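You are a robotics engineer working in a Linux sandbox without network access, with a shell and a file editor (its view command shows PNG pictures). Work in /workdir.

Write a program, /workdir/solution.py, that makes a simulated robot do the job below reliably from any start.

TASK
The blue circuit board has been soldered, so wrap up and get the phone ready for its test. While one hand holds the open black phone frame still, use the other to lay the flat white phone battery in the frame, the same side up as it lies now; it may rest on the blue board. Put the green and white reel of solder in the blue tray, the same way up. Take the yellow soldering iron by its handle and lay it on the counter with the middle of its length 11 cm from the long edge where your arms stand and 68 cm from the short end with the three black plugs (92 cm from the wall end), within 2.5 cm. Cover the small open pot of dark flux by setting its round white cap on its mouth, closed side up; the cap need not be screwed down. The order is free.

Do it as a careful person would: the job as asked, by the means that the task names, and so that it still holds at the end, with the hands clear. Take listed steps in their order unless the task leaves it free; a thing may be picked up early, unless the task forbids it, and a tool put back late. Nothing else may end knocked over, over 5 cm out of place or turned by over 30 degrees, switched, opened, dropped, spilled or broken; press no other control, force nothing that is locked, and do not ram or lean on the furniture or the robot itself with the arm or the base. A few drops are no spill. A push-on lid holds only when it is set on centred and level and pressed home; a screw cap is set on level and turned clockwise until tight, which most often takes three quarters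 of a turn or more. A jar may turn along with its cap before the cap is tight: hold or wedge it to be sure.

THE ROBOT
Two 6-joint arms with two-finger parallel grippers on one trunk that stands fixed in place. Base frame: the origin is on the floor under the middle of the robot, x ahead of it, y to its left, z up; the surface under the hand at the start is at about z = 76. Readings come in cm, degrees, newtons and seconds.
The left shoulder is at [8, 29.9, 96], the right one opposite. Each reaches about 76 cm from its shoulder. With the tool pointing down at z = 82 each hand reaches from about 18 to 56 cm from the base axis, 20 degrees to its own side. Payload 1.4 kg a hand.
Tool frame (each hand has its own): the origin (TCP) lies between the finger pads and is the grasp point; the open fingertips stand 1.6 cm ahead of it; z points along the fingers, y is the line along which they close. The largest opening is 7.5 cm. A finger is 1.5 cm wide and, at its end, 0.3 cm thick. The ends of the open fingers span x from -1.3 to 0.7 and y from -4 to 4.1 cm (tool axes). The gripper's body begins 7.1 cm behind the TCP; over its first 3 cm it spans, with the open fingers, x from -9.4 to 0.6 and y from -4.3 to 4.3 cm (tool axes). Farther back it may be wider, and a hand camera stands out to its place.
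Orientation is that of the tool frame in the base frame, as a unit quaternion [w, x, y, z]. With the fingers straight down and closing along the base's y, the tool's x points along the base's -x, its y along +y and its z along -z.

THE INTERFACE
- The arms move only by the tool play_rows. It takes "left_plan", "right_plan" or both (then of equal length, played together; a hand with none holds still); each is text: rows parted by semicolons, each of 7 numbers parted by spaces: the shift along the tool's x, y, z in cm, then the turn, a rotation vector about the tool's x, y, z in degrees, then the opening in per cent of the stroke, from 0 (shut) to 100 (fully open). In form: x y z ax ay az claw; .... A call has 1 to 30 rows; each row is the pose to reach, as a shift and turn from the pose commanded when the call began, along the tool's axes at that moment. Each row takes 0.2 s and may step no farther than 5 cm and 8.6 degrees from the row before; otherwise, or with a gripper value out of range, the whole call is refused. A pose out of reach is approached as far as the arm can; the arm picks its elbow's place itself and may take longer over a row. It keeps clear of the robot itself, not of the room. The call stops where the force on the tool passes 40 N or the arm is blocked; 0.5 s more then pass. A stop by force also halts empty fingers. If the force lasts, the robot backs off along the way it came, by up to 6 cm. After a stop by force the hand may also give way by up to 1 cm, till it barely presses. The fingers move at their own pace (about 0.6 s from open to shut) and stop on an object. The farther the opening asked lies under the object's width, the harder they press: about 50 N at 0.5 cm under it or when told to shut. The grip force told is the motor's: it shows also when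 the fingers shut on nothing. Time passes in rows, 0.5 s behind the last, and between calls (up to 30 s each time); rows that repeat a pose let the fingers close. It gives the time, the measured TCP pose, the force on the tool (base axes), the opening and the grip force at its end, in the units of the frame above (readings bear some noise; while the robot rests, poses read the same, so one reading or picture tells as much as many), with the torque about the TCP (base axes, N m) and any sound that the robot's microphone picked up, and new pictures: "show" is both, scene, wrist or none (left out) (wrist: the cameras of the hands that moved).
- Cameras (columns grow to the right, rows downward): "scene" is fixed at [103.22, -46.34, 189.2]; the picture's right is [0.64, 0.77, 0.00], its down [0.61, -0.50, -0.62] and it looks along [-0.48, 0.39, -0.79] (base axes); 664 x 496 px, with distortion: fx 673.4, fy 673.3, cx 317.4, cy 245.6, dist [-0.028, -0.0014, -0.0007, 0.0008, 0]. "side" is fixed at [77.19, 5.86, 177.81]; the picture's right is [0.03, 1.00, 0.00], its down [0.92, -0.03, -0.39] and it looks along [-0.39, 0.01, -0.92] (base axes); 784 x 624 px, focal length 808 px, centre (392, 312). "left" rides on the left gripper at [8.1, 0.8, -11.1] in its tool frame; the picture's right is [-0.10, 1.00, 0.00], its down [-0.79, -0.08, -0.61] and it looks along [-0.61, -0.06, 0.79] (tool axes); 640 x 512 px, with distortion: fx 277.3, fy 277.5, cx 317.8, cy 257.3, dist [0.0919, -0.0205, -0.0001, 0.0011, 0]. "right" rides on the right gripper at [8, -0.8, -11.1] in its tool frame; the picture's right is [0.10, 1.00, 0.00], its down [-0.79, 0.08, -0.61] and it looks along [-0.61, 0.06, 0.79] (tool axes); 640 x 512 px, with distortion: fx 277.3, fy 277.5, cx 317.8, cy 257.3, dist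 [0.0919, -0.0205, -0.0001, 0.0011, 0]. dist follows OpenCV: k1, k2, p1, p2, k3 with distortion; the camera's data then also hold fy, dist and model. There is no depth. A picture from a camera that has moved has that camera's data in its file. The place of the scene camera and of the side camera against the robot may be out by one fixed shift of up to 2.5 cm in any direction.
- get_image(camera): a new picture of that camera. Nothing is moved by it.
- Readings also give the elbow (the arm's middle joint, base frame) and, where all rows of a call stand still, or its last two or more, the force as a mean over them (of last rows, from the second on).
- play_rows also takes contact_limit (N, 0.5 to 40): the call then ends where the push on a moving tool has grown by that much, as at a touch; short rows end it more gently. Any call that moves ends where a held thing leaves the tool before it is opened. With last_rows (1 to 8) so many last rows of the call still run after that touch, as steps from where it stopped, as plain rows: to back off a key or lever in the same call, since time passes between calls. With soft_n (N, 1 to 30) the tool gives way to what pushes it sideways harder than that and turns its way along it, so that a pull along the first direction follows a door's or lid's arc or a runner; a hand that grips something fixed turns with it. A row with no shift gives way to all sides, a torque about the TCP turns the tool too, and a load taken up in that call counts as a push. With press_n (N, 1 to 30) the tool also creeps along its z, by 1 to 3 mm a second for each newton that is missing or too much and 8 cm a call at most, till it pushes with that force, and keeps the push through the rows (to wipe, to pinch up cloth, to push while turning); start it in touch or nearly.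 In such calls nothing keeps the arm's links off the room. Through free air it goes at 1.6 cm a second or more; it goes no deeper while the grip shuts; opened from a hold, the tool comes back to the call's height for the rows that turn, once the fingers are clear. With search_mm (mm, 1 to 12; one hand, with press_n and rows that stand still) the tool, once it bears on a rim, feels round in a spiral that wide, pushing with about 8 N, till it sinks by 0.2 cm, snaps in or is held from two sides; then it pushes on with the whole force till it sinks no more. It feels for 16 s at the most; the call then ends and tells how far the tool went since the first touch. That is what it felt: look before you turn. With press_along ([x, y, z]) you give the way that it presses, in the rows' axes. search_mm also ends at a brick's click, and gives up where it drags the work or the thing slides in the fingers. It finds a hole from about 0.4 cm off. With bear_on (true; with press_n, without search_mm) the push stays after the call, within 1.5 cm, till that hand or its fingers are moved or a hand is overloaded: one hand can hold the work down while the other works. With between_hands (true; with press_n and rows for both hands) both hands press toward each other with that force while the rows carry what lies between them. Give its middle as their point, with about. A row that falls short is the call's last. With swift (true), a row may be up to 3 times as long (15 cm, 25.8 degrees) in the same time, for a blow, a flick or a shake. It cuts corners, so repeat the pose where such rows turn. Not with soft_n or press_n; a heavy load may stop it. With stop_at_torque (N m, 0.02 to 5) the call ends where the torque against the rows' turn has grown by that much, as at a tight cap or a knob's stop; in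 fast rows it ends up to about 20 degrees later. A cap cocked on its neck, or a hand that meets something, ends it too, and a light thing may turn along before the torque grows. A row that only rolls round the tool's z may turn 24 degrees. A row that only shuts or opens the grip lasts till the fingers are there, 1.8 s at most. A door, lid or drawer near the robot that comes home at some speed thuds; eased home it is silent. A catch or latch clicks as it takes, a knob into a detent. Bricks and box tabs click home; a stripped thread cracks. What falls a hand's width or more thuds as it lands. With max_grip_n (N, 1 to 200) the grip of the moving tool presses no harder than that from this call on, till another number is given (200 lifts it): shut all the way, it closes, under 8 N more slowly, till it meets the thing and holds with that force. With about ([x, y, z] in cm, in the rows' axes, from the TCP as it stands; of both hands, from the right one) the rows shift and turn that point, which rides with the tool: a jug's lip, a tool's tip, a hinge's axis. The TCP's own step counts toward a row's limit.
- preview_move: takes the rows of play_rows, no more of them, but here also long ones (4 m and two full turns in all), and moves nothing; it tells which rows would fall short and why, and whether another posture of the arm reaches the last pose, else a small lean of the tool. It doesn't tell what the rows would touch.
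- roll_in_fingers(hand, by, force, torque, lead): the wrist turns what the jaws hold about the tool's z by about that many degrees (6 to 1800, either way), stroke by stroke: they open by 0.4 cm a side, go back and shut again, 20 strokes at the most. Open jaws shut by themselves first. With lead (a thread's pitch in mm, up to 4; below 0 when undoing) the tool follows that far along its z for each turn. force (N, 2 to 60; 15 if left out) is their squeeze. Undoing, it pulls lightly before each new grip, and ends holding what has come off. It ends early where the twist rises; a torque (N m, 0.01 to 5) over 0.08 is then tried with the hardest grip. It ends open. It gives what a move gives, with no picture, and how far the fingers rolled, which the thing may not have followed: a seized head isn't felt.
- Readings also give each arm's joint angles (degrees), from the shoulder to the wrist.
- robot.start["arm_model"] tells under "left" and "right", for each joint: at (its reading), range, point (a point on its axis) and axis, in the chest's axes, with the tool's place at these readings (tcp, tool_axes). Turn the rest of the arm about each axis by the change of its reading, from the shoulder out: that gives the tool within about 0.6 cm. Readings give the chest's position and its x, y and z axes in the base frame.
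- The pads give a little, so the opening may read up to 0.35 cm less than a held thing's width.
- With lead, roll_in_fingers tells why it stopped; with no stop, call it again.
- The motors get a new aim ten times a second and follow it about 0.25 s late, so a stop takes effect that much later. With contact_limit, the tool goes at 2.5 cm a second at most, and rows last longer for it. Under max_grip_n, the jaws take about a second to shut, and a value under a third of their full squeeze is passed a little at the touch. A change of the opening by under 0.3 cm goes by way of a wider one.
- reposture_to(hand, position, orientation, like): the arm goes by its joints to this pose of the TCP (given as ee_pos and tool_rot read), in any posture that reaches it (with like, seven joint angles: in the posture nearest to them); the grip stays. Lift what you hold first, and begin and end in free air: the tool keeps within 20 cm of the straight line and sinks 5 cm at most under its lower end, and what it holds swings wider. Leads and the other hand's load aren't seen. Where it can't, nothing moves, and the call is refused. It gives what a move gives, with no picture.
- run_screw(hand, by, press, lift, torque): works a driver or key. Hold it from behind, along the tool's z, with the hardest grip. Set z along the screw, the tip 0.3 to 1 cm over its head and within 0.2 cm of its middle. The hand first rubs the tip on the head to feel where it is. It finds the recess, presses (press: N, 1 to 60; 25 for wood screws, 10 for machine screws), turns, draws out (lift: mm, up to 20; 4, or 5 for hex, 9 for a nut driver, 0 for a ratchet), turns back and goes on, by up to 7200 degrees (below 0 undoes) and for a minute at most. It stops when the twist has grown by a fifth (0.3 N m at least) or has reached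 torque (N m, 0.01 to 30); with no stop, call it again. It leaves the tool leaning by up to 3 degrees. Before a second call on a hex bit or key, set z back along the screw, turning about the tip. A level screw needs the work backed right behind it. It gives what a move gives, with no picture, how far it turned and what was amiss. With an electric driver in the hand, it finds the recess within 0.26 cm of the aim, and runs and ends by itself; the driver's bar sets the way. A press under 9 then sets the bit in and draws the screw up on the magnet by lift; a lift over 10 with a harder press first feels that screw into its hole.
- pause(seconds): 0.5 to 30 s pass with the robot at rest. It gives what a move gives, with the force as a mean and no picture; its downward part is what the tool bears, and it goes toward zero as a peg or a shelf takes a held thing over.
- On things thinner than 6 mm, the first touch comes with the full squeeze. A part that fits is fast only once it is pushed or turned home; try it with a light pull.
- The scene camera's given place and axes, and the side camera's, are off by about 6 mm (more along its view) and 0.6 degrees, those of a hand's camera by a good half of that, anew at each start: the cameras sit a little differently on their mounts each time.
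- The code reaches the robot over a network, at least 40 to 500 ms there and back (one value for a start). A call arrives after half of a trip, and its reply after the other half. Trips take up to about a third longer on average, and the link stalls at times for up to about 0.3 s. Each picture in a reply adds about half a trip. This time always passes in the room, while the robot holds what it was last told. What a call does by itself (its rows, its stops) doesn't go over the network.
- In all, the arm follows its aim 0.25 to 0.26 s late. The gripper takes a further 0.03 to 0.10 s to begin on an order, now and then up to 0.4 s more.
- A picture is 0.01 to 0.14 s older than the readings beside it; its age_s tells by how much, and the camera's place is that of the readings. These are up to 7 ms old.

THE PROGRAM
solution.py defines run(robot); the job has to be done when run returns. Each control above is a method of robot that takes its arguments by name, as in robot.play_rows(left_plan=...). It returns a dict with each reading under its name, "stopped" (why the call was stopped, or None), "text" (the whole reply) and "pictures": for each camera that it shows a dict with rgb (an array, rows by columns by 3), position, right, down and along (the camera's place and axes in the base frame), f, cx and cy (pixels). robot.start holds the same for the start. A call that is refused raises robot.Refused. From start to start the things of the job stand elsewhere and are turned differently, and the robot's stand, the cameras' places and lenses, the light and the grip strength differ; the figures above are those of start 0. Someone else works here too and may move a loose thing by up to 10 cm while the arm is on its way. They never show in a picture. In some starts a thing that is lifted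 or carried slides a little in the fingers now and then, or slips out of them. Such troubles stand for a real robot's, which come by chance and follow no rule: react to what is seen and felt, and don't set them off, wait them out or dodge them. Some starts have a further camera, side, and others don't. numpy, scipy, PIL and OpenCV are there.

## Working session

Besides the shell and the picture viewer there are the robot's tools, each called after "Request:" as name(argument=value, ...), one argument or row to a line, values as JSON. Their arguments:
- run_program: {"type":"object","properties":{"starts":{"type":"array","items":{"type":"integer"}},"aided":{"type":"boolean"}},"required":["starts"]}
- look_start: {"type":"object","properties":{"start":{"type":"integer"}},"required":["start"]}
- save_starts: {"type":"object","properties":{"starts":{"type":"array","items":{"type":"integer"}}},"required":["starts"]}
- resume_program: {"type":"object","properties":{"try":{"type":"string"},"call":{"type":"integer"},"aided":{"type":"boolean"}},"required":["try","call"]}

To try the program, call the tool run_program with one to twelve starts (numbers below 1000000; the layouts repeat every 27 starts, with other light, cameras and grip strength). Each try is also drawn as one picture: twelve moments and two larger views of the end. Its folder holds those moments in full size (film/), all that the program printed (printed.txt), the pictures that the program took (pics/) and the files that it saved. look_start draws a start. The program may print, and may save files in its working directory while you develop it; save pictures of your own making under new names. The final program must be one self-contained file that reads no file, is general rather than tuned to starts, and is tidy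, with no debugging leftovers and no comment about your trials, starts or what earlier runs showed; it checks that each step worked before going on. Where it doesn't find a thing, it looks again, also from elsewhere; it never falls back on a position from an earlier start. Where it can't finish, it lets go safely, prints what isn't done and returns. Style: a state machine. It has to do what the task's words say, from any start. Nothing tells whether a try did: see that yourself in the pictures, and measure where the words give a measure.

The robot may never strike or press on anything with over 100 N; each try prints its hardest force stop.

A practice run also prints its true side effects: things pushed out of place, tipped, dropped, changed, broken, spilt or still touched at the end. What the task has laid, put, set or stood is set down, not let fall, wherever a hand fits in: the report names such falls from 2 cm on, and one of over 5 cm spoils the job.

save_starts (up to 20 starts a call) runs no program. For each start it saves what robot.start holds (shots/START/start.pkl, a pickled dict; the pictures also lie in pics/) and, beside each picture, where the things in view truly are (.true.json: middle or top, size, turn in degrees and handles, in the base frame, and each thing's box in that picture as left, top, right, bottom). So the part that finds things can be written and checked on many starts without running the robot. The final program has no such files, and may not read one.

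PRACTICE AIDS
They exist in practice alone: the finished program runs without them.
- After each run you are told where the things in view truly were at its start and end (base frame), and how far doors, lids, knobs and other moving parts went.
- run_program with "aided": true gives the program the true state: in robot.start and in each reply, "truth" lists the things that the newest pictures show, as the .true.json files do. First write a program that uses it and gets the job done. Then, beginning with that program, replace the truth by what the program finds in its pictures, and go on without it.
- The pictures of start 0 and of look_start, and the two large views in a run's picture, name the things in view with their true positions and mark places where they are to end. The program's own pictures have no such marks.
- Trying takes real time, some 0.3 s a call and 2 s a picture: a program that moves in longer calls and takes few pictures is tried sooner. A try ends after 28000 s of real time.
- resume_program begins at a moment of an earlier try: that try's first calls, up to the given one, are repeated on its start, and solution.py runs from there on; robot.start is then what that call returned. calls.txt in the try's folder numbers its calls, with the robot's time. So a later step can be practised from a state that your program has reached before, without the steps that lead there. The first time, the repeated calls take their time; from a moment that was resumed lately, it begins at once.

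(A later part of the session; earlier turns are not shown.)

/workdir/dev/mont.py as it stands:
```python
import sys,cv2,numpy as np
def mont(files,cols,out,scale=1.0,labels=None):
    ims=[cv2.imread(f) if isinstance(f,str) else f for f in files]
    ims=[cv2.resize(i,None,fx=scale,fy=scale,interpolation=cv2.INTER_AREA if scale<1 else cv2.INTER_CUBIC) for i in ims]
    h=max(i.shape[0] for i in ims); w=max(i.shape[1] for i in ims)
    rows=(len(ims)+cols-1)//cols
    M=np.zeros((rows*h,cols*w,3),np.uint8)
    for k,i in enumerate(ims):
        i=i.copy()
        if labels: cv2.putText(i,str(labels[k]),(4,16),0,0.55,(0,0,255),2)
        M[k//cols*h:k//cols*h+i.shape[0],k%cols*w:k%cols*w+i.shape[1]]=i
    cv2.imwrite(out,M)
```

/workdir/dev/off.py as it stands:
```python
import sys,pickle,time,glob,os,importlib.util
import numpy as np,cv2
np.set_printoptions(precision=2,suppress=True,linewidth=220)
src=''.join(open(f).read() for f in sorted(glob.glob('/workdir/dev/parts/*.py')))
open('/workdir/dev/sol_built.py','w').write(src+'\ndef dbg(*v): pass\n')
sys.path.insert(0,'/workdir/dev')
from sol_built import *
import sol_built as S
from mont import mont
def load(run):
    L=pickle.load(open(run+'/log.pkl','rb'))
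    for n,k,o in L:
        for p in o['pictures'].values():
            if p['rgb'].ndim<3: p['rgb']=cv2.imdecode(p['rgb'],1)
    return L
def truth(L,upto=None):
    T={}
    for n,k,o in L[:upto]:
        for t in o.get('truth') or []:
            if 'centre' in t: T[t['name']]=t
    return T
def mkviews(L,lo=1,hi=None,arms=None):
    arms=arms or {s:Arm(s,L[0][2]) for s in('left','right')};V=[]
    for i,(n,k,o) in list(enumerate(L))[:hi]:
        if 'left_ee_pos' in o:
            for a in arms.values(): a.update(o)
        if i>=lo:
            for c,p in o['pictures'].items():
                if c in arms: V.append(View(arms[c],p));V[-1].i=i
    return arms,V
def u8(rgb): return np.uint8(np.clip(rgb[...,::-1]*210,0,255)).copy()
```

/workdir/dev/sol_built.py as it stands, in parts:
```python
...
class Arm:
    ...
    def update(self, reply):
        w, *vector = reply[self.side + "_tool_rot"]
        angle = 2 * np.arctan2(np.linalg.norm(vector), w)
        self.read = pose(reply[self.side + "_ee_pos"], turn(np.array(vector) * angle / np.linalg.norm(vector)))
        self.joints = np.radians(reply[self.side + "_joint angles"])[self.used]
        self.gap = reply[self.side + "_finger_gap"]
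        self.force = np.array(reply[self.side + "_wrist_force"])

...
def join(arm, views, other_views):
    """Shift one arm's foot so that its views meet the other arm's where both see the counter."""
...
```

View /workdir/dev/m.png

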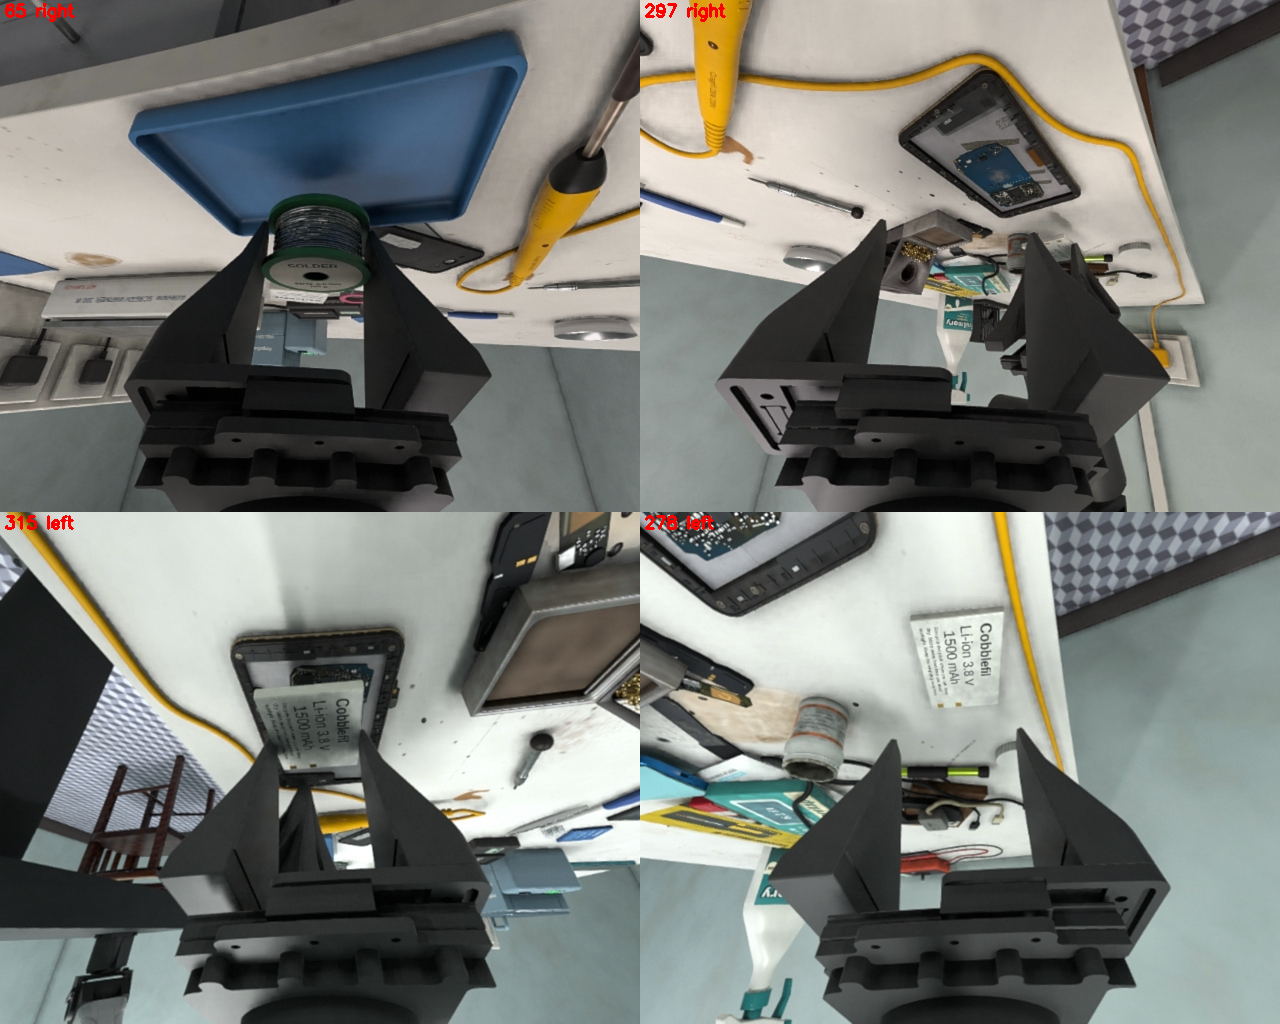

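```bash
cd /workdir; cat > dev/rd.py <<'EOF'
# usage: rd.py run lo hi  -> readings per call
import sys,pickle,numpy as np
np.set_printoptions(precision=2,suppress=True,linewidth=220)
L=pickle.load(open(sys.argv[1]+'/log.pkl','rb'))
for i in range(int(sys.argv[2]),int(sys.argv[3])+1):
    n,k,o=L[i]
    if 'left_ee_pos' not in o: continue
    print(i,'t%.1f'%o['time'],' '.join(s[0].upper()+' '+str(np.array(o[s+'_ee_pos']))+' F'+str(np.round(o[s+'_wrist_force']))+' g%.2f'%o[s+'_finger_gap'] for s in('left','right')),'|',' '.join(s[0]+':'+k[s+'_plan'].split(';')[-1] for s in('left','right') if s+'_plan' in k))
    if len(sys.argv)>4: print('     ',o['text'][:int(sys.argv[4])].replace('\n',' '))
EOF
python3 dev/rd.py runs/010_start0 313 319 400; python3 - <<'EOF'
import sys; sys.path.insert(0,'/workdir/dev')
from off import *
L=load('runs/010_start0')
for i,(n,k,o) in enumerate(L):
    for t in o.get('truth') or []:
        if t['name']=='phone frame' and i>270: print(i,t['centre'],t.get('yaw',t.get('turn')),end='; ')
print(L[315][2]['truth'][0])
EOF
```

```text
313 t452.2 L [50.   29.78 81.15] F[-3. -1. -0.] g4.45 R [47.3  12.19 78.54] F[1. 1. 7.] g0.00 | r:0.514 0.021 0.006 -0.045 0.952 -0.180 0.000
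      time: 452.2 left_ee_pos: [50.0, 29.78, 81.15] left_tool_rot: [0.148, 0.692, 0.689, -0.161] left_wrist_force: [-2.8, -0.6, -0.1] left_wrist_torque: [0.02, 0.0, 0.03] left_finger_gap: 4.45 left_grasp_force: 9.1 left_joint angles: [-3.7, 46.5, 0.0, 77.5, 59.0, 65.0, -94.6] left_elbow: [27.23, 31.44, 114.13] right_ee_pos: [47.3, 12.19, 78.54] right_tool_rot: [0.283, -0.368, 0.879, 0.114] right_wrist_f
314 t453.2 L [50.01 29.78 81.15] F[-3. -1. -0.] g4.45 R [47.37 12.12 78.57] F[3. 3. 5.] g0.00 | r:0.515 -0.062 0.008 0.060 0.825 0.009 0.000
      time: 453.2 left_ee_pos: [50.01, 29.78, 81.15] left_tool_rot: [0.148, 0.692, 0.689, -0.161] left_wrist_force: [-2.9, -1.4, -0.1] left_wrist_torque: [0.03, -0.03, 0.02] left_finger_gap: 4.45 left_grasp_force: 9.6 left_joint angles: [-3.7, 46.5, 0.0, 77.4, 59.0, 65.0, -94.6] left_elbow: [27.23, 31.44, 114.13] right_ee_pos: [47.37, 12.12, 78.57] right_tool_rot: [0.285, -0.366, 0.878, 0.114] right_wri
315 t454.9 L [50.12 22.46 81.21] F[-2.  9.  1.] g4.45 R [47.63 11.64 78.51] F[ 2. -2.  6.] g0.00 | l: -8.998 -0.183 4.276 1.192 0.261 -0.287 0.000
      time: 454.9 left_ee_pos: [50.12, 22.46, 81.21] left_tool_rot: [0.133, 0.683, 0.7, -0.158] left_wrist_force: [-2.2, 8.6, 1.1] left_wrist_torque: [-0.88, 0.19, -0.19] left_finger_gap: 4.45 left_grasp_force: 9.0 left_joint angles: [6.2, 46.5, 0.0, 77.1, 55.4, 66.2, -82.2] left_elbow: [27.0, 27.8, 114.36] right_ee_pos: [47.63, 11.64, 78.51] right_tool_rot: [0.283, -0.362, 0.881, 0.113] right_wrist_for
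316 t455.9 L [50.49 22.08 81.24] F[ 0. 12.  3.] g4.45 R [47.83 11.24 78.52] F[ 2. -3.  6.] g0.00 | l:-2.004 -0.380 1.987 0.595 -1.164 1.535 0.000
      time: 455.9 left_ee_pos: [50.49, 22.08, 81.24] left_tool_rot: [0.138, 0.684, 0.7, -0.152] left_wrist_force: [0.0, 11.5, 2.6] left_wrist_torque: [-1.22, 0.29, -0.25] left_finger_gap: 4.45 left_grasp_force: 9.3 left_joint angles: [6.7, 46.5, 0.0, 77.1, 54.3, 66.4, -81.4] left_elbow: [27.12, 27.62, 114.5] left hand out of reach, approached as far as the arm can: row 1 (row 1: the arm would meet the o
317 t460.0 L [48.82 19.64 80.15] F[-3.  4.  0.] g4.45 R [49.01  9.92 78.53] F[ 4. -2.  6.] g0.00 | l: 0.163 -0.012 0.176 -30.912 1.832 -73.475 0.000
      time: 460.0 left_ee_pos: [48.82, 19.64, 80.15] left_tool_rot: [0.154, 0.097, 0.983, -0.028] left_wrist_force: [-3.0, 4.0, 0.5] left_wrist_torque: [-0.16, -0.01, -0.06] left_finger_gap: 4.45 left_grasp_force: 9.1 left_joint angles: [13.1, 39.3, 0.0, 93.1, 29.7, 89.1, 2.0] left_elbow: [24.26, 25.99, 116.21] right_ee_pos: [49.01, 9.92, 78.53] right_tool_rot: [0.292, -0.343, 0.889, 0.08] right_wrist_f
318 t464.3 L [45.53 32.11 80.27] F[ 4. -0. -2.] g4.45 R [48.13 10.98 78.55] F[ 1. -1.  6.] g0.00 | l: 5.619 12.637 -3.148 -31.123 -2.848 -76.608 0.000
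      time: 464.3 left_ee_pos: [45.53, 32.11, 80.27] left_tool_rot: [0.141, -0.563, 0.807, 0.112] left_wrist_force: [3.6, -0.5, -2.4] left_wrist_torque: [-0.08, 0.01, -0.05] left_finger_gap: 4.45 left_grasp_force: 9.1 left_joint angles: [-0.5, 34.3, 0.0, 100.7, 38.6, 109.8, 68.2] left_elbow: [22.82, 30.01, 117.93] right_ee_pos: [48.13, 10.98, 78.55] right_tool_rot: [0.289, -0.355, 0.884, 0.094] right_wr
319 t465.2 L [45.8  33.27 80.05] F[-3.  0.  1.] g4.45 R [48.13 10.99 78.55] F[ 1. -0.  6.] g0.00 | l:-0.574 0.743 1.303 -1.285 -1.369 -0.658 0.000
      time: 465.2 left_ee_pos: [45.8, 33.27, 80.05] left_tool_rot: [0.156, -0.572, 0.796, 0.12] left_wrist_force: [-3.2, 0.0, 1.2] left_wrist_torque: [-0.15, -0.01, -0.03] left_finger_gap: 4.45 left_grasp_force: 9.2 left_joint angles: [-1.4, 34.4, 0.0, 101.4, 36.8, 111.5, 68.5] left_elbow: [22.84, 30.49, 117.92] right_ee_pos: [48.13, 10.99, 78.55] right_tool_rot: [0.289, -0.355, 0.884, 0.094] right_wris
271 [49.6, 18.4, 76.3] -91.0; 272 [49.6, 18.4, 76.3] -91.0; 273 [49.6, 18.4, 76.3] -91.0; 274 [49.6, 18.4, 76.3] -91.0; 275 [49.6, 18.4, 76.3] -91.0; 276 [49.6, 18.4, 76.3] -91.0; 277 [49.6, 18.4, 76.3] -91.0; 278 [49.6, 18.4, 76.3] -91.0; 279 [49.6, 18.4, 76.3] -91.0; 280 [49.6, 18.4, 76.3] -91.0; 281 [49.6, 18.4, 76.3] -91.0; 282 [49.6, 18.4, 76.3] -91.0; 283 [49.6, 18.4, 76.3] -91.0; 284 [49.6, 18.4, 76.3] -91.0; 285 [49.6, 18.4, 76.3] -91.0; 286 [49.6, 18.4, 76.3] -91.0; 287 [49.6, 18.4, 76.3] -91.0; 288 [49.6, 18.4, 76.3] -91.0; 289 [49.6, 18.4, 76.3] -91.0; 290 [49.6, 18.4, 76.3] -91.0; 291 [49.6, 18.4, 76.3] -91.0; 292 [49.6, 18.4, 76.3] -91.0; 293 [49.6, 18.4, 76.3] -91.0; 294 [49.6, 18.4, 76.3] -91.0; 295 [49.6, 18.4, 76.3] -91.0; 296 [49.6, 18.4, 76.3] -91.0; 297 [49.6, 18.4, 76.3] -91.0; 298 [49.6, 18.4, 76.3] -91.0;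 299 [49.6, 18.4, 76.3] -91.0; 300 [49.6, 18.4, 76.3] -91.0; 301 [49.6, 18.4, 76.3] -91.0; 302 [49.6, 18.4, 76.3] -91.0; 303 [49.6, 18.4, 76.3] -91.0; 304 [49.6, 18.4, 76.3] -91.0; 305 [49.6, 18.4, 76.3] -91.0; 306 [49.6, 18.5, 76.3] -91.0; 307 [49.7, 18.5, 76.3] -91.0; 308 [49.7, 18.6, 76.3] -91.0; 309 [49.7, 18.6, 76.3] -91.0; 310 [49.8, 18.7, 76.3] -91.0; 311 [49.8, 18.7, 76.3] -91.0; 312 [49.8, 18.7, 76.3] -91.0; 313 [49.8, 18.7, 76.3] -91.0; 314 [49.8, 18.7, 76.3] -91.0; 315 [50.3, 18.1, 76.3] -91.0; 316 [50.6, 17.7, 76.3] -92.0; 317 [52.6, 15.8, 76.3] -97.0; 318 [51.7, 16.9, 76.3] -98.0; 319 [51.7, 17.0, 76.3] -98.0; 320 [51.7, 17.0, 76.3] -98.0; 321 [51.7, 17.0, 76.3] -98.0; 322 [51.7, 17.0, 76.3] -98.0; 323 [51.7, 17.0, 76.3] -98.0; 324 [51.7, 17.0, 76.3] -98.0; 325 [51.7, 17.0, 76.3] -98.0; 326 [51.7, 17.0, 76.3] -99.0; 327 [51.7, 17.0, 76.3] -99.0; 328 [51.7, 17.0, 76.3] -99.0; 329 [51.7, 17.0, 76.3] -99.0; 330 [51.7, 17.1, 76.3] -99.0; 331 [51.7, 17.1, 76.3] -99.0; 332 [51.7, 17.1, 76.3] -99.0; 333 [51.6, 17.1, 76.3] -99.0; 334 [51.6, 17.1, 76.3] -99.0; 335 [50.1, 16.1, 76.3] -103.0; 336 [50.1, 16.1, 76.3] -103.0; 337 [50.1, 16.1, 76.3] -103.0; 338 [50.1, 16.1, 76.3] -103.0; 339 [50.1, 16.1, 76.3] -103.0; 340 [50.1, 16.1, 76.3] -103.0; 341 [50.1, 16.1, 76.3] -103.0; 342 [50.1, 16.1, 76.3] -103.0; 343 [50.1, 16.1, 76.3] -103.0; 344 [50.1, 16.1, 76.3] -103.0; 345 [50.1, 16.1, 76.3] -103.0; 346 [50.1, 16.1, 76.3] -103.0; 347 [50.1, 16.1, 76.3] -103.0; 348 [50.1, 16.1, 76.3] -103.0; 349 [50.1, 16.1, 76.3] -103.0; 350 [50.1, 16.1, 76.3] -103.0; 351 [50.1, 16.1, 76.3] -103.0; 352 [50.1, 16.1, 76.3] -103.0; 353 [50.1, 16.1, 76.3] -103.0; 354 [50.1, 16.1, 76.3] -103.0; 355 [50.1, 16.1, 76.3] -103.0; 356 [50.1, 16.1, 76.3] -103.0; 357 [50.1, 16.1, 76.3] -103.0; 358 [50.1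, 16.1, 76.3] -103.0; 359 [50.1, 16.1, 76.3] -103.0; 360 [50.1, 16.1, 76.3] -103.0; 361 [50.1, 16.1, 76.3] -103.0; 362 [50.1, 16.1, 76.3] -103.0; 363 [50.1, 16.1, 76.3] -103.0; 364 [50.1, 16.1, 76.3] -103.0; 365 [50.1, 16.1, 76.3] -103.0; 366 [50.1, 16.1, 76.3] -103.0; 367 [50.1, 16.1, 76.3] -103.0; 368 [50.2, 16.2, 76.3] -103.0; 369 [50.3, 16.3, 76.3] -103.0; 370 [50.3, 16.3, 76.3] -103.0; 371 [50.3, 16.3, 76.3] -103.0; 372 [50.4, 16.3, 76.3] -103.0; 373 [50.4, 16.3, 76.3] -103.0; 374 [50.4, 16.3, 76.3] -103.0; 375 [50.4, 16.3, 76.3] -103.0; 376 [50.5, 16.3, 76.3] -103.0; 377 [50.5, 16.2, 76.3] -102.0; 378 [50.6, 16.1, 76.3] -102.0; 379 [50.6, 16.1, 76.3] -102.0; 380 [50.5, 16.1, 76.3] -103.0; 381 [50.9, 16.1, 76.3] -101.0; 382 [50.9, 16.1, 76.3] -101.0; 383 [50.9, 16.1, 76.3] -101.0; 384 [50.9, 16.1, 76.3] -101.0; 385 [50.9, 16.1, 76.3] -101.0; 386 [50.9, 16.1, 76.3] -101.0; 387 [50.9, 16.1, 76.3] -101.0; 388 [50.9, 16.1, 76.3] -101.0; 389 [50.9, 16.1, 76.3] -101.0; 390 [50.9, 16.1, 76.3] -101.0; 391 [50.9, 16.1, 76.3] -101.0; 392 [50.9, 16.1, 76.3] -101.0; 393 [50.9, 16.1, 76.3] -101.0; 394 [51.0, 16.1, 76.3] -101.0; 395 [51.0, 16.2, 76.3] -101.0; 396 [51.0, 16.2, 76.3] -101.0; 397 [51.0, 16.2, 76.3] -101.0; 398 [50.1, 14.9, 76.3] -101.0; 399 [50.1, 14.9, 76.3] -101.0; 400 [50.1, 14.9, 76.3] -101.0; 401 [50.1, 14.9, 76.3] -101.0; 402 [50.1, 14.9, 76.3] -101.0; 403 [50.1, 14.9, 76.3] -101.0; 404 [50.1, 14.9, 76.3] -101.0; 405 [50.1, 14.9, 76.3] -101.0; 406 [50.1, 14.9, 76.3] -101.0; 407 [50.1, 14.9, 76.3] -101.0; 408 [50.1, 14.9, 76.3] -101.0; 409 [50.1, 14.9, 76.3] -101.0; 410 [50.1, 14.9, 76.3] -101.0; 411 [50.1, 14.9, 76.3] -101.0; 412 [50.1, 14.9, 76.3] -101.0; 413 [50.1, 14.9, 76.3] -101.0; 414 [50.1, 14.9, 76.3] -101.0; 415 [50.1, 14.9, 76.3] -101.0; 416 [50.1, 14.9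, 76.3] -101.0; 417 [50.1, 14.9, 76.3] -101.0; 418 [50.1, 14.9, 76.3] -101.0; 419 [50.1, 14.9, 76.3] -101.0; 420 [50.1, 14.9, 76.3] -101.0; 421 [50.1, 14.9, 76.3] -101.0; 422 [50.1, 14.9, 76.3] -101.0; 423 [50.1, 14.9, 76.3] -101.0; 424 [50.1, 14.9, 76.3] -101.0; 425 [50.1, 14.9, 76.3] -101.0; 426 [50.1, 14.9, 76.3] -101.0; 427 [50.1, 14.9, 76.3] -101.0; 428 [50.1, 14.9, 76.3] -101.0; 429 [50.1, 14.9, 76.3] -101.0; 430 [50.1, 14.9, 76.3] -101.0; 431 [50.1, 14.9, 76.3] -101.0; 432 [50.2, 15.0, 76.3] -101.0; 433 [50.2, 15.1, 76.3] -101.0; 434 [50.3, 15.1, 76.3] -101.0; 435 [50.3, 15.1, 76.3] -101.0; 436 [50.3, 15.1, 76.3] -101.0; 437 [50.3, 15.1, 76.3] -101.0; 438 [50.3, 15.1, 76.3] -101.0; 439 [50.3, 15.1, 76.3] -101.0; 440 [50.3, 15.1, 76.3] -101.0; 441 [50.3, 14.8, 76.3] -101.0; 442 [50.5, 14.2, 76.3] -101.0; 443 [52.7, 11.8, 76.3] -107.0; 444 [51.9, 12.9, 76.3] -109.0; 445 [51.9, 12.9, 76.3] -109.0; 446 [51.9, 12.9, 76.3] -109.0; 447 [51.9, 12.9, 76.3] -109.0; 448 [51.9, 12.9, 76.3] -109.0; 449 [51.9, 12.9, 76.3] -109.0; 450 [51.9, 12.9, 76.3] -109.0; 451 [51.9, 12.9, 76.3] -109.0; 452 [51.8, 12.9, 76.3] -109.0; 453 [51.8, 12.9, 76.3] -109.0; 454 [51.8, 13.0, 76.3] -109.0; 455 [51.8, 13.0, 76.3] -109.0; 456 [51.8, 13.0, 76.3] -109.0; 457 [51.8, 13.0, 76.3] -109.0; 458 [51.8, 13.0, 76.3] -109.0; 459 [51.8, 13.0, 76.3] -109.0; 460 [50.4, 12.2, 76.3] -111.0; 461 [50.4, 12.2, 76.3] -111.0; 462 [50.4, 12.2, 76.3] -111.0; 463 [50.4, 12.2, 76.3] -111.0; 464 [50.4, 12.2, 76.3] -111.0; 465 [50.4, 12.2, 76.3] -111.0; 466 [50.4, 12.2, 76.3] -111.0; 467 [50.4, 12.2, 76.3] -111.0; 468 [50.4, 12.2, 76.3] -111.0; 469 [50.4, 12.2, 76.3] -111.0; 470 [50.4, 12.2, 76.3] -111.0; 471 [50.4, 12.2, 76.3] -111.0; 472 [50.4, 12.2, 76.3] -111.0; 473 [50.4, 12.2, 76.3] -111.0; 474 [50.4, 12.2, 76.3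] -111.0; 475 [50.4, 12.2, 76.3] -111.0; 476 [50.4, 12.2, 76.3] -111.0; 477 [50.4, 12.2, 76.3] -111.0; 478 [50.4, 12.2, 76.3] -111.0; 479 [50.4, 12.2, 76.3] -111.0; 480 [50.4, 12.2, 76.3] -111.0; 481 [50.4, 12.2, 76.3] -111.0; 482 [50.4, 12.2, 76.3] -111.0; 483 [50.4, 12.2, 76.3] -111.0; 484 [50.4, 12.2, 76.3] -111.0; 485 [50.4, 12.2, 76.3] -111.0; 486 [50.4, 12.2, 76.3] -111.0; 487 [50.4, 12.2, 76.3] -111.0; 488 [50.4, 12.2, 76.3] -111.0; 489 [50.4, 12.2, 76.3] -111.0; 490 [50.4, 12.2, 76.3] -111.0; 491 [50.4, 12.2, 76.3] -111.0; 492 [50.4, 12.2, 76.3] -111.0; 493 [50.4, 12.2, 76.3] -111.0; 494 [50.4, 12.2, 76.3] -111.0; 495 [50.4, 12.2, 76.3] -111.0; 496 [50.4, 12.2, 76.3] -111.0; 497 [50.4, 12.2, 76.3] -111.0; 498 [50.4, 12.2, 76.3] -111.0; 499 [50.4, 12.2, 76.3] -111.0; 500 [50.4, 12.2, 76.3] -111.0; 501 [50.4, 12.2, 76.3] -111.0; 502 [50.4, 12.2, 76.3] -111.0; 503 [50.4, 12.2, 76.3] -111.0; 504 [50.4, 12.2, 76.3] -111.0; 505 [50.4, 12.2, 76.3] -111.0; 506 [50.4, 12.2, 76.3] -111.0; 507 [50.4, 12.2, 76.3] -111.0; 508 [50.4, 12.2, 76.3] -111.0; 509 [50.4, 12.2, 76.3] -111.0; 510 [50.4, 12.2, 76.3] -111.0; 511 [50.4, 12.2, 76.3] -111.0; 512 [50.4, 12.2, 76.3] -111.0; 513 [50.4, 12.2, 76.3] -111.0; 514 [50.4, 12.2, 76.3] -111.0; 515 [50.4, 12.2, 76.3] -111.0; 516 [50.4, 12.2, 76.3] -111.0; 517 [50.4, 12.2, 76.3] -111.0; 518 [50.4, 12.2, 76.3] -111.0; 519 [50.4, 12.2, 76.3] -111.0; 520 [50.4, 12.2, 76.3] -111.0; 521 [50.4, 12.2, 76.3] -111.0; 522 [50.4, 12.2, 76.3] -111.0; 523 [50.4, 12.2, 76.3] -111.0; 524 [50.4, 12.2, 76.3] -111.0; 525 [50.4, 12.2, 76.3] -111.0; 526 [50.4, 12.2, 76.3] -111.0; 527 [50.4, 12.2, 76.3] -111.0; 528 [50.4, 12.2, 76.3] -111.0; 529 [50.4, 12.2, 76.3] -111.0; 530 [50.4, 12.2, 76.3] -111.0; 531 [50.4, 12.2, 76.3] -111.0; 532 [50.4, 12.2, 76.3] -111.0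; 533 [50.4, 12.2, 76.3] -111.0; 534 [50.4, 12.2, 76.3] -111.0; 535 [50.6, 12.5, 76.3] -110.0; 536 [50.6, 12.5, 76.3] -110.0; 537 [50.6, 12.5, 76.3] -110.0; 538 [50.6, 12.4, 76.3] -110.0; 539 [50.6, 12.4, 76.3] -110.0; 540 [50.6, 12.4, 76.3] -110.0; 541 [50.6, 12.4, 76.3] -110.0; 542 [50.6, 12.4, 76.3] -110.0; 543 [50.6, 12.4, 76.3] -110.0; 544 [50.6, 12.4, 76.3] -110.0; 545 [50.5, 12.3, 76.3] -110.0; 546 [50.5, 12.2, 76.3] -110.0; 547 [50.5, 12.2, 76.3] -110.0; 548 [50.5, 12.2, 76.3] -110.0; 549 [50.2, 12.3, 76.3] -111.0; 550 [50.1, 12.6, 76.3] -111.0; 551 [50.2, 12.6, 76.3] -111.0; 552 [50.2, 12.6, 76.3] -111.0; 553 [50.2, 12.6, 76.3] -111.0; 554 [50.2, 12.6, 76.3] -111.0; 555 [50.2, 12.6, 76.3] -111.0; 556 [50.2, 12.6, 76.3] -111.0; 557 [50.2, 12.6, 76.3] -111.0; 558 [50.2, 12.6, 76.3] -111.0; 559 [50.2, 12.6, 76.3] -111.0; 560 [50.2, 12.6, 76.3] -111.0; 561 [50.2, 12.6, 76.3] -111.0; 562 [50.2, 12.6, 76.3] -111.0; 563 [50.2, 12.6, 76.3] -111.0; 564 [50.2, 12.6, 76.3] -111.0; 565 [50.3, 12.6, 76.3] -111.0; 566 [50.3, 12.6, 76.3] -111.0; 567 [50.3, 12.6, 76.3] -111.0; 568 [49.4, 11.7, 76.3] -108.0; 569 [49.4, 11.7, 76.3] -108.0; 570 [49.4, 11.7, 76.3] -108.0; 571 [49.4, 11.7, 76.3] -108.0; 572 [49.4, 11.7, 76.3] -108.0; 573 [49.4, 11.7, 76.3] -108.0; 574 [49.4, 11.7, 76.3] -108.0; 575 [49.4, 11.7, 76.3] -108.0; 576 [49.4, 11.7, 76.3] -108.0; 577 [49.4, 11.7, 76.3] -108.0; 578 [49.4, 11.7, 76.3] -108.0; 579 [49.4, 11.7, 76.3] -108.0; 580 [49.4, 11.7, 76.3] -108.0; 581 [49.4, 11.7, 76.3] -108.0; 582 [49.4, 11.7, 76.3] -108.0; 583 [49.4, 11.7, 76.3] -108.0; 584 [49.4, 11.7, 76.3] -108.0; 585 [49.4, 11.7, 76.3] -108.0; 586 [49.4, 11.7, 76.3] -108.0; 587 [49.4, 11.7, 76.3] -108.0; 588 [49.4, 11.7, 76.3] -108.0; 589 [49.4, 11.7, 76.3] -108.0; 590 [49.4, 11.7, 76.3] -108.0; 591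 [49.4, 11.7, 76.3] -108.0; 592 [49.4, 11.7, 76.3] -108.0; 593 [49.4, 11.7, 76.3] -108.0; 594 [49.4, 11.7, 76.3] -108.0; 595 [49.4, 11.7, 76.3] -108.0; 596 [49.4, 11.7, 76.3] -108.0; 597 [49.4, 11.7, 76.3] -108.0; 598 [49.4, 11.7, 76.3] -108.0; 599 [49.4, 11.7, 76.3] -108.0; 600 [49.4, 11.7, 76.3] -108.0; 601 [49.4, 11.7, 76.3] -108.0; 602 [49.4, 11.7, 76.3] -108.0; 603 [49.4, 11.8, 76.3] -108.0; 604 [49.6, 11.9, 76.3] -108.0; 605 [49.6, 11.9, 76.3] -108.0; 606 [49.6, 11.9, 76.3] -108.0; 607 [49.6, 11.9, 76.3] -108.0; 608 [49.5, 11.9, 76.3] -108.0; 609 [49.5, 11.9, 76.3] -108.0; 610 [49.5, 11.9, 76.3] -108.0; 611 [49.6, 11.9, 76.3] -108.0; 612 [49.5, 11.9, 76.3] -108.0; 613 [49.5, 11.8, 76.3] -108.0; 614 [49.5, 11.8, 76.3] -108.0; 615 [49.5, 11.7, 76.3] -108.0; 616 [49.4, 11.7, 76.3] -108.0; 617 [49.4, 11.7, 76.3] -108.0; 618 [49.0, 11.9, 76.3] -110.0; 619 [48.9, 11.9, 76.3] -110.0; 620 [48.9, 12.0, 76.3] -110.0; 621 [48.9, 12.0, 76.3] -110.0; 622 [49.4, 11.5, 76.3] -109.0; 623 [49.4, 11.5, 76.3] -109.0; 624 [49.4, 11.5, 76.3] -109.0; 625 [49.4, 11.5, 76.3] -109.0; 626 [49.4, 11.5, 76.3] -109.0; 627 [49.4, 11.5, 76.3] -109.0; 628 [49.4, 11.5, 76.3] -109.0; 629 [49.4, 11.5, 76.3] -109.0; 630 [49.4, 11.5, 76.3] -109.0; 631 [49.5, 11.5, 76.3] -109.0; 632 [49.5, 11.5, 76.3] -109.0; 633 [49.5, 11.5, 76.3] -109.0; 634 [49.5, 11.5, 76.3] -109.0; 635 [49.5, 11.5, 76.3] -109.0; 636 [49.5, 11.5, 76.3] -109.0; 637 [49.5, 11.5, 76.3] -109.0; 638 [49.5, 11.5, 76.3] -109.0; 639 [48.2, 10.9, 76.3] -102.0; 640 [48.2, 10.9, 76.3] -102.0; 641 [48.2, 10.9, 76.3] -102.0; 642 [48.2, 10.9, 76.3] -102.0; 643 [48.2, 10.9, 76.3] -102.0; 644 [48.2, 10.9, 76.3] -102.0; 645 [48.2, 10.9, 76.3] -102.0; 646 [48.2, 10.9, 76.3] -102.0; 647 [48.2, 10.9, 76.3] -102.0; 648 [48.2, 10.9, 76.3] -102.0; 649 [48.2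, 10.9, 76.3] -102.0; 650 [48.2, 10.9, 76.3] -102.0; 651 [48.2, 10.9, 76.3] -102.0; 652 [48.2, 10.9, 76.3] -102.0; 653 [48.2, 10.9, 76.3] -102.0; 654 [48.2, 10.9, 76.3] -102.0; 655 [48.2, 10.9, 76.3] -102.0; 656 [48.2, 10.9, 76.3] -102.0; 657 [48.2, 10.9, 76.3] -102.0; 658 [48.2, 10.9, 76.3] -102.0; 659 [48.2, 10.9, 76.3] -102.0; 660 [48.2, 10.9, 76.3] -102.0; 661 [48.2, 10.9, 76.3] -102.0; 662 [48.2, 10.9, 76.3] -102.0; 663 [48.2, 10.9, 76.3] -102.0; 664 [48.2, 10.9, 76.3] -102.0; 665 [48.2, 10.9, 76.3] -102.0; 666 [48.2, 10.9, 76.3] -102.0; 667 [48.2, 10.9, 76.3] -102.0; 668 [48.2, 10.9, 76.3] -102.0; 669 [48.2, 10.9, 76.3] -102.0; 670 [48.2, 10.9, 76.3] -102.0; 671 [48.2, 10.9, 76.3] -102.0; 672 [48.2, 10.9, 76.3] -102.0; 673 [48.2, 10.9, 76.3] -102.0; 674 [48.2, 10.9, 76.3] -102.0; 675 [48.2, 10.9, 76.3] -102.0; 676 [48.2, 10.9, 76.3] -102.0; 677 [48.2, 10.9, 76.3] -102.0; 678 [48.2, 10.9, 76.3] -102.0; 679 [48.2, 10.9, 76.3] -102.0; 680 [48.2, 10.9, 76.3] -102.0; 681 [48.2, 10.9, 76.3] -102.0; 682 [48.2, 10.9, 76.3] -102.0; 683 [48.2, 10.9, 76.3] -102.0; 684 [48.2, 10.9, 76.3] -102.0; 685 [48.2, 10.9, 76.3] -102.0; 686 [48.2, 10.9, 76.3] -102.0; 687 [48.2, 10.9, 76.3] -102.0; 688 [48.2, 10.9, 76.3] -102.0; 689 [48.2, 10.9, 76.3] -102.0; 690 [48.2, 10.9, 76.3] -102.0; 691 [48.2, 10.9, 76.3] -102.0; 692 [48.2, 10.9, 76.3] -102.0; 693 [48.2, 10.9, 76.3] -102.0; 694 [48.2, 10.9, 76.3] -102.0; 695 [48.2, 10.9, 76.3] -102.0; 696 [48.2, 10.9, 76.3] -102.0; 697 [48.2, 10.9, 76.3] -102.0; 698 [48.2, 10.9, 76.3] -102.0; 699 [48.2, 10.9, 76.3] -102.0; 700 [48.2, 10.9, 76.3] -102.0; 701 [48.2, 10.9, 76.3] -102.0; 702 [48.2, 10.9, 76.3] -102.0; 703 [48.2, 10.9, 76.3] -102.0; 704 [48.2, 10.9, 76.3] -102.0; 705 [48.2, 10.9, 76.3] -102.0; 706 [48.2, 10.9, 76.3] -102.0; 707 [48.2, 10.9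, 76.3] -102.0; 708 [48.2, 10.9, 76.3] -102.0; 709 [48.2, 10.9, 76.3] -102.0; 710 [48.2, 10.9, 76.3] -102.0; 711 [48.2, 10.9, 76.3] -102.0; 712 [48.2, 10.9, 76.3] -102.0; 713 [48.2, 10.9, 76.3] -102.0; 714 [48.2, 10.9, 76.3] -102.0; 715 [48.2, 10.9, 76.3] -102.0; 716 [48.2, 10.9, 76.3] -102.0; 717 [48.2, 10.9, 76.3] -102.0; 718 [48.2, 10.9, 76.3] -102.0; 719 [48.2, 10.9, 76.3] -102.0; 720 [48.2, 10.9, 76.3] -102.0; 721 [48.2, 10.9, 76.3] -102.0; 722 [48.2, 10.9, 76.3] -102.0; 723 [48.2, 10.9, 76.3] -102.0; 724 [48.2, 10.9, 76.3] -102.0; 725 [48.2, 10.9, 76.3] -102.0; 726 [48.2, 10.9, 76.3] -102.0; 727 [48.2, 10.9, 76.3] -102.0; 728 [48.2, 10.9, 76.3] -102.0; 729 [48.2, 10.9, 76.3] -102.0; 730 [48.2, 10.9, 76.3] -102.0; 731 [48.2, 10.9, 76.3] -102.0; 732 [48.2, 10.9, 76.3] -102.0; 733 [48.2, 10.9, 76.3] -102.0; 734 [48.2, 10.9, 76.3] -102.0; 735 [48.2, 10.9, 76.3] -102.0; 736 [48.2, 10.9, 76.3] -102.0; 737 [48.2, 10.9, 76.3] -102.0; 738 [48.2, 10.9, 76.3] -102.0; 739 [48.2, 10.9, 76.3] -102.0; 740 [48.2, 10.9, 76.3] -102.0; 741 [48.2, 10.9, 76.3] -102.0; 742 [48.2, 10.9, 76.3] -102.0; 743 [48.2, 10.9, 76.3] -102.0; 744 [48.2, 10.9, 76.3] -102.0; 745 [48.2, 10.9, 76.3] -102.0; 746 [48.2, 10.9, 76.3] -102.0; 747 [48.2, 10.9, 76.3] -102.0; 748 [48.2, 10.9, 76.3] -102.0; 749 [48.2, 10.9, 76.3] -102.0; 750 [48.2, 10.9, 76.3] -102.0; 751 [48.2, 10.9, 76.3] -102.0; 752 [48.2, 10.9, 76.3] -102.0; 753 [48.2, 10.9, 76.3] -102.0; 754 [48.2, 10.9, 76.3] -102.0; 755 [48.2, 10.9, 76.3] -102.0; 756 [48.2, 10.9, 76.3] -102.0; 757 [48.2, 10.9, 76.3] -102.0; 758 [48.2, 10.9, 76.3] -102.0; 759 [48.2, 10.9, 76.3] -102.0; 760 [48.2, 10.9, 76.3] -102.0; 761 [48.2, 10.9, 76.3] -102.0; 762 [48.2, 10.9, 76.3] -102.0; 763 [48.2, 10.9, 76.3] -102.0; 764 [48.2, 10.9, 76.3] -102.0; 765 [48.3, 10.9, 76.3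] -102.0; 766 [48.3, 10.9, 76.3] -102.0; 767 [48.3, 10.9, 76.3] -102.0; 768 [48.3, 10.9, 76.3] -102.0; 769 [48.3, 10.9, 76.3] -102.0; 770 [48.3, 10.9, 76.3] -102.0; 771 [48.3, 10.9, 76.3] -102.0; 772 [48.3, 10.9, 76.3] -102.0; 773 [48.3, 10.9, 76.3] -102.0; 774 [48.3, 10.9, 76.3] -102.0; 775 [48.3, 10.9, 76.3] -102.0; 776 [48.3, 10.9, 76.3] -102.0; 777 [48.3, 10.9, 76.3] -102.0; 778 [48.3, 10.9, 76.3] -102.0; 779 [48.3, 10.9, 76.3] -102.0; 780 [48.3, 11.0, 76.3] -102.0; 781 [48.3, 11.0, 76.3] -102.0; 782 [48.3, 11.0, 76.3] -102.0; 783 [48.3, 11.0, 76.3] -102.0; 784 [48.3, 11.0, 76.3] -102.0; 785 [48.3, 11.0, 76.3] -102.0; 786 [48.3, 11.0, 76.3] -102.0; 787 [48.3, 11.0, 76.3] -102.0; 788 [48.3, 11.0, 76.3] -102.0; {'name': 'phone frame', 'centre': [50.3, 18.1, 76.3], 'size': [15.6, 8.6, 0.7], 'yaw': -91.0, 'tilt': 0, 'foot_top_z': [76.0, 76.7]}
```

```bash
cd /workdir; grep -v "lower" runs/010_start0/printed.txt | sed -n '162,215p' | cut -c1-130; echo; grep -v "lower" runs/010_start1/printed.txt | cut -c1-130 | sed -n '3,140p' | grep -v "choose\|lift"
```

```text
[356] lift battery
[358] hold battery
[360]    confirm frame 0.29 [0.19 0.59] 1.93
[375]    height 0.15 [-3.3 -3.   6.8]
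[375] carry battery
[376] set_down battery
[380]    height 2.61
set_down: the battery did not come to rest where it should
[380] recover battery
[399] choose battery
[400] locate battery
[402]    find frame 0.47 [51.45 15.2  76.  ] 79.12
[404]    find battery 0.60 [46.38 33.89 76.  ] 71.05
[404]         fit [46.37 33.9  76.04] 70.94
[404] approach battery
[404]    plan 1.52 heading 70.94 -100.88 lean 24.00 width 4.50 goal [51.75 16.77 76.5 ] -100.88
[406]    confirm battery 0.56 [0.14 0.26] 0.10
[406] grasp battery
[418]    height 0.17
[419]    gap 4.41
[419] lift battery
[421] hold battery
[424]    confirm frame 0.32 [0.19 0.69] 1.93
[440]    height 0.15 [-0.4 -0.4  5.5]
[440] carry battery
[441] set_down battery
set_down: the hand was hindered on its way down
[442] recover battery
[461] choose battery
[462] locate battery
[464]    find frame 0.45 [51.88 12.38 76.  ] 70.12
[466]    find battery 0.59 [45.76 34.15 76.  ] 70.33
[466]         fit [45.77 34.14 76.1 ] 70.35
[466] approach battery
[466]    plan 2.30 heading -19.65 -19.88 lean 24.00 width 6.30 goal [52.43 13.89 76.5 ] 70.12
[468]    confirm battery 0.42 [0.14 0.14] 0.01
[468] grasp battery
[480]    height 0.11
[481]    gap 6.22
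[481] lift battery
[483] hold battery
[485]    confirm frame 0.29 [0.54 1.64] 1.93
hold: the frame is no longer where it was
[485] recover battery
[502] choose battery
[503] locate battery
[505]    find frame 0.32 [51.37 12.72 76.  ] 73.98
[507]    find battery 0.59 [45.98 34.15 76.  ] 71.05
[507]         fit [46.02 34.14 75.91] 70.84
[507] approach battery
[507]    plan 2.51 heading -19.16 -16.02 lean 24.00 width 6.30 goal [51.81 14.26 76.5 ] 73.98
[509]    confirm battery 0.42 [0.26 0.09] 0.20
[509] grasp battery
[521]    height 0.28

[8]    corner [45.2  -8.09 76.  ]
[8]    find iron 0.92 [52.99  4.89 76.  ] 120.75
[8]    find reel 0.86 [ 45.07 -34.95  76.  ] 0.00
[8]         fit [ 45.1  -34.93  75.95] -0.00
[8]    find tray 0.85 [ 39.93 -17.29  76.  ] -0.73
[8]    find battery 0.67 [41.65 27.69 76.  ] 45.47
[8]         fit [41.64 27.69 75.97] 45.61
[8]    find frame 0.47 [44.34 13.19 76.  ] 88.13
[8]    find cap 0.89 [39.54 38.84 76.  ] 0.00
[8]         fit [39.57 38.88 76.  ] 0.00
[8]    find pot 0.87 [53.54 30.74 76.  ] 0.00
[8]         fit [53.55 30.75 75.99] -0.00
[9] locate iron
[11]    find iron 0.94 [52.98  5.24 76.  ] 121.26
[11] approach iron
[11]    plan 7.94 heading -58.74 -0.75 lean 32.00 width 2.00 goal [45.21 -7.09 76.  ] 179.25
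[13]    confirm iron 0.89 [ 0.37 -0.53] 0.51
[13] grasp iron
[21]    height 0.01
[22]    gap 1.59
[24] carry iron
[25] set_down iron
[38]    height 0.34
[41] locate iron
[43]    find iron 0.90 [45.2 -6.8 76. ] 178.83
[44] locate reel
[46]    find tray 0.74 [ 39.94 -16.98  76.  ] -0.73
[48]    find reel 0.81 [ 44.92 -34.97  76.  ] 0.00
[48]         fit [ 44.9  -34.95  75.98] -0.00
[48] approach reel
[48]    plan 2.36 heading 40.00 40.00 lean 28.00 width 5.40 goal [ 39.94 -16.98  76.4 ] 0.00
[50]    confirm reel 0.77 [0.02 0.2 ] 0
[50] grasp reel
[58]    height 0.16
[59]    gap 5.11
[61] carry reel
[62]    confirm tray 0.22 [ 0.11 -0.91] 11.66
[62] set_down reel
[75]    height 0.01
[78] locate reel
[80]    find tray 0.56 [ 39.96 -16.84  76.  ] -0.73
[80]    find reel 0.75 [ 40.27 -16.77  76.  ] 0.00
[80]         fit [ 40.13 -16.79  76.39] 0.00
[81] locate battery
[83]    find frame 0.47 [44.52 13.17 76.  ] 90.70
[85]    find battery 0.62 [41.6  27.62 76.  ] 45.47
[85]         fit [41.64 27.58 75.88] 45.60
[85] approach battery
[85]    plan 0.91 heading 45.60 -89.30 lean 24.00 width 4.50 goal [44.5  14.77 76.5 ] -89.30
[87]    confirm battery 0.60 [0.19 0.26] 0.13
[87] grasp battery
[99]    height 0.16
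[100]    gap 4.41
[102] hold battery
[104]    confirm frame 0.24 [0.39 0.94] 1.93
[120]    height 0.20 [-2.1 -1.9  7.6]
[120] carry battery
[121] set_down battery
[125]    height 3.28
set_down: the battery did not come to rest where it should
[125] recover battery
[144] locate battery
[146]    find frame 0.48 [44.86 10.86 76.  ] 85.56
[148]    find battery 0.61 [41.48 27.77 76.  ] 43.34
[148]         fit [41.49 27.76 75.94] 43.41
[148] approach battery
[148]    plan 0.98 heading 43.41 -94.44 lean 24.00 width 4.50 goal [44.98 12.45 76.5 ] -94.44
[150]    confirm battery 0.59 [0.14 0.14] 0.08
[150] grasp battery
[163]    height 0.05
[164]    gap 4.44
[166] hold battery
[168]    confirm frame 0.26 [0.39 0.89] 1.29
[184]    height 0.19 [1.9 1.3 7.6]
[184] carry battery
[185] set_down battery
[189]    height 3.59
set_down: the battery did not come to rest where it should
[189] recover battery
[208] locate battery
[210]    find frame 0.49 [44.8  9.2 76. ] 83.63
[212]    find battery 0.61 [41.2  27.98 76.  ] 42.63
[212]         fit [41.22 27.98 75.92] 42.67
[212] approach battery
[212]    plan 0.96 heading 42.67 -96.37 lean 24.00 width 4.50 goal [44.97 10.79 76.5 ] -96.37
[214]    confirm battery 0.58 [0.26 0.19] 0.04
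[214] grasp battery
[226]    height 0.09
[227]    gap 4.43
[229] hold battery
[231]    confirm frame 0.29 [0.29 0.89] 1.29
[247]    height 0.15 [-0.5  0.   7.6]
[247] carry battery
[248] set_down battery
[252]    height 3.66
set_down: the battery did not come to rest where it should
[252] recover battery
[271] locate battery
[273]    find frame 0.49 [44.13  7.38 76.  ] 81.70
[275]    find battery 0.59 [41.15 28.05 76.  ] 41.92
[275]         fit [41.13 28.04 76.04] 42.00
[275] approach battery
[275]    plan 0.81 heading 42.00 -98.30 lean 24.00 width 4.50 goal [44.36  8.97 76.5 ] -98.30
[277]    confirm battery 0.55 [0.14 0.09] 0.08
[277] grasp battery
[290]    height -0.03
[291]    gap 4.42
[293] hold battery
[295]    confirm frame 0.31 [0.29 0.89] 2.57
[311]    height 0.18 [1.  1.3 7.8]
[311] carry battery
[312] set_down battery
[316]    height 3.63
set_down: the battery did not come to rest where it should
[316] recover battery
[335] locate battery
[337]    find frame 0.50 [44.37  5.22 76.  ] 76.55
[339]    find battery 0.60 [40.84 28.46 76.  ] 41.21
[339]         fit [40.87 28.44 75.86] 40.88
[339] approach battery
[339]    plan 1.38 heading 40.88 -103.45 lean 24.00 width 4.50 goal [44.74  6.78 76.5 ] -103.45
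[341]    confirm battery 0.56 [0.26 0.21] 0.33
[341] grasp battery
[353]    height 0.16
[354]    gap 4.41
```

```bash
cd /workdir; ls -l --time-style=full-iso runs/010_start*/{log.pkl,calls.txt,printed.txt} | cut -c24-; ls -l --time-style=full-iso runs/010_start0/pics | sed -n '2p;$p'| cut -c24-;  ls -l --time-style=full-iso runs/010_start1/pics | sed -n '2p;$p'| cut -c24-; for r in 0 1; do grep -v "lower" runs/010_start$r/printed.txt | grep -A14 -m1 "locate cap" | cut -c1-100; done; du -sh runs; df -h . | tail -1
```

```text
t    17252 1970-01-01 00:00:00.000000000 +0000 runs/010_start0/calls.txt
t 30930619 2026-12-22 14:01:10.560563301 +0000 runs/010_start0/log.pkl
t    36767 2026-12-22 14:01:10.405121929 +0000 runs/010_start0/printed.txt
t    10136 1970-01-01 00:00:00.000000000 +0000 runs/010_start1/calls.txt
t 22491832 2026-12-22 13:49:29.408594789 +0000 runs/010_start1/log.pkl
t    22965 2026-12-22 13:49:29.293558552 +0000 runs/010_start1/printed.txt
t    276 1970-01-01 00:00:00.000000000 +0000 000_left.json
t 442077 1970-01-01 00:00:00.000000000 +0000 842_left.png
t    276 1970-01-01 00:00:00.000000000 +0000 000_left.json
t 439964 1970-01-01 00:00:00.000000000 +0000 512_left.png
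[646] locate cap
[648]    find cap 0.26 [59.01 33.31 80.2 ] 0.00
[648]         fit [59.03 33.31 80.25] 0.00
[650]    find cap 0.33 [57.63 35.35 80.2 ] 0.00
[650]         fit [57.73 35.46 80.21] 0.00
[652]    find cap 0.20 [58.27 34.01 80.2 ] 0.00
[652]    find cap 0.60 [60.67 41.18 76.  ] 0.00
[652]         fit [60.62 41.23 75.99] -0.00
[652] approach cap
[652]    plan 7.86 heading -60.00 -40.00 lean 35.00 width 3.45 goal [56.87 33.33 80.25] 20.00
[654]    confirm cap 0.56 [0.42 0.78] 0
approach: the cap is no longer where it was
[654] recover cap
[657] choose cap
[658] locate cap
[389] locate cap
[391]    find cap 0.13 [54.32 29.67 80.2 ] 0.00
[391]    find pot 0.89 [53.55 30.82 76.  ] 0.00
[391]         fit [53.42 30.76 76.21] 0.00
[393]    find cap 0.29 [55.48 30.6  80.2 ] 0.00
[393]         fit [55.57 30.55 80.18] 0.00
[395]    find cap 0.06 [53.66 29.2  80.2 ] 0.00
[395]    find cap 0.64 [54.55 35.43 76.  ] 0.00
[395]         fit [54.57 35.48 75.91] -0.00
[395] approach cap
[395]    plan 10.43 heading -60.00 -40.00 lean 28.00 width 3.45 goal [53.42 30.76 80.41] 20.00
[397]    confirm cap 0.60 [-0.02  0.94] 0
approach: the cap is no longer where it was
[397] recover cap
[399] choose cap
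371M	runs
/dev/vda        252G  2.2G   79G   3% /
```

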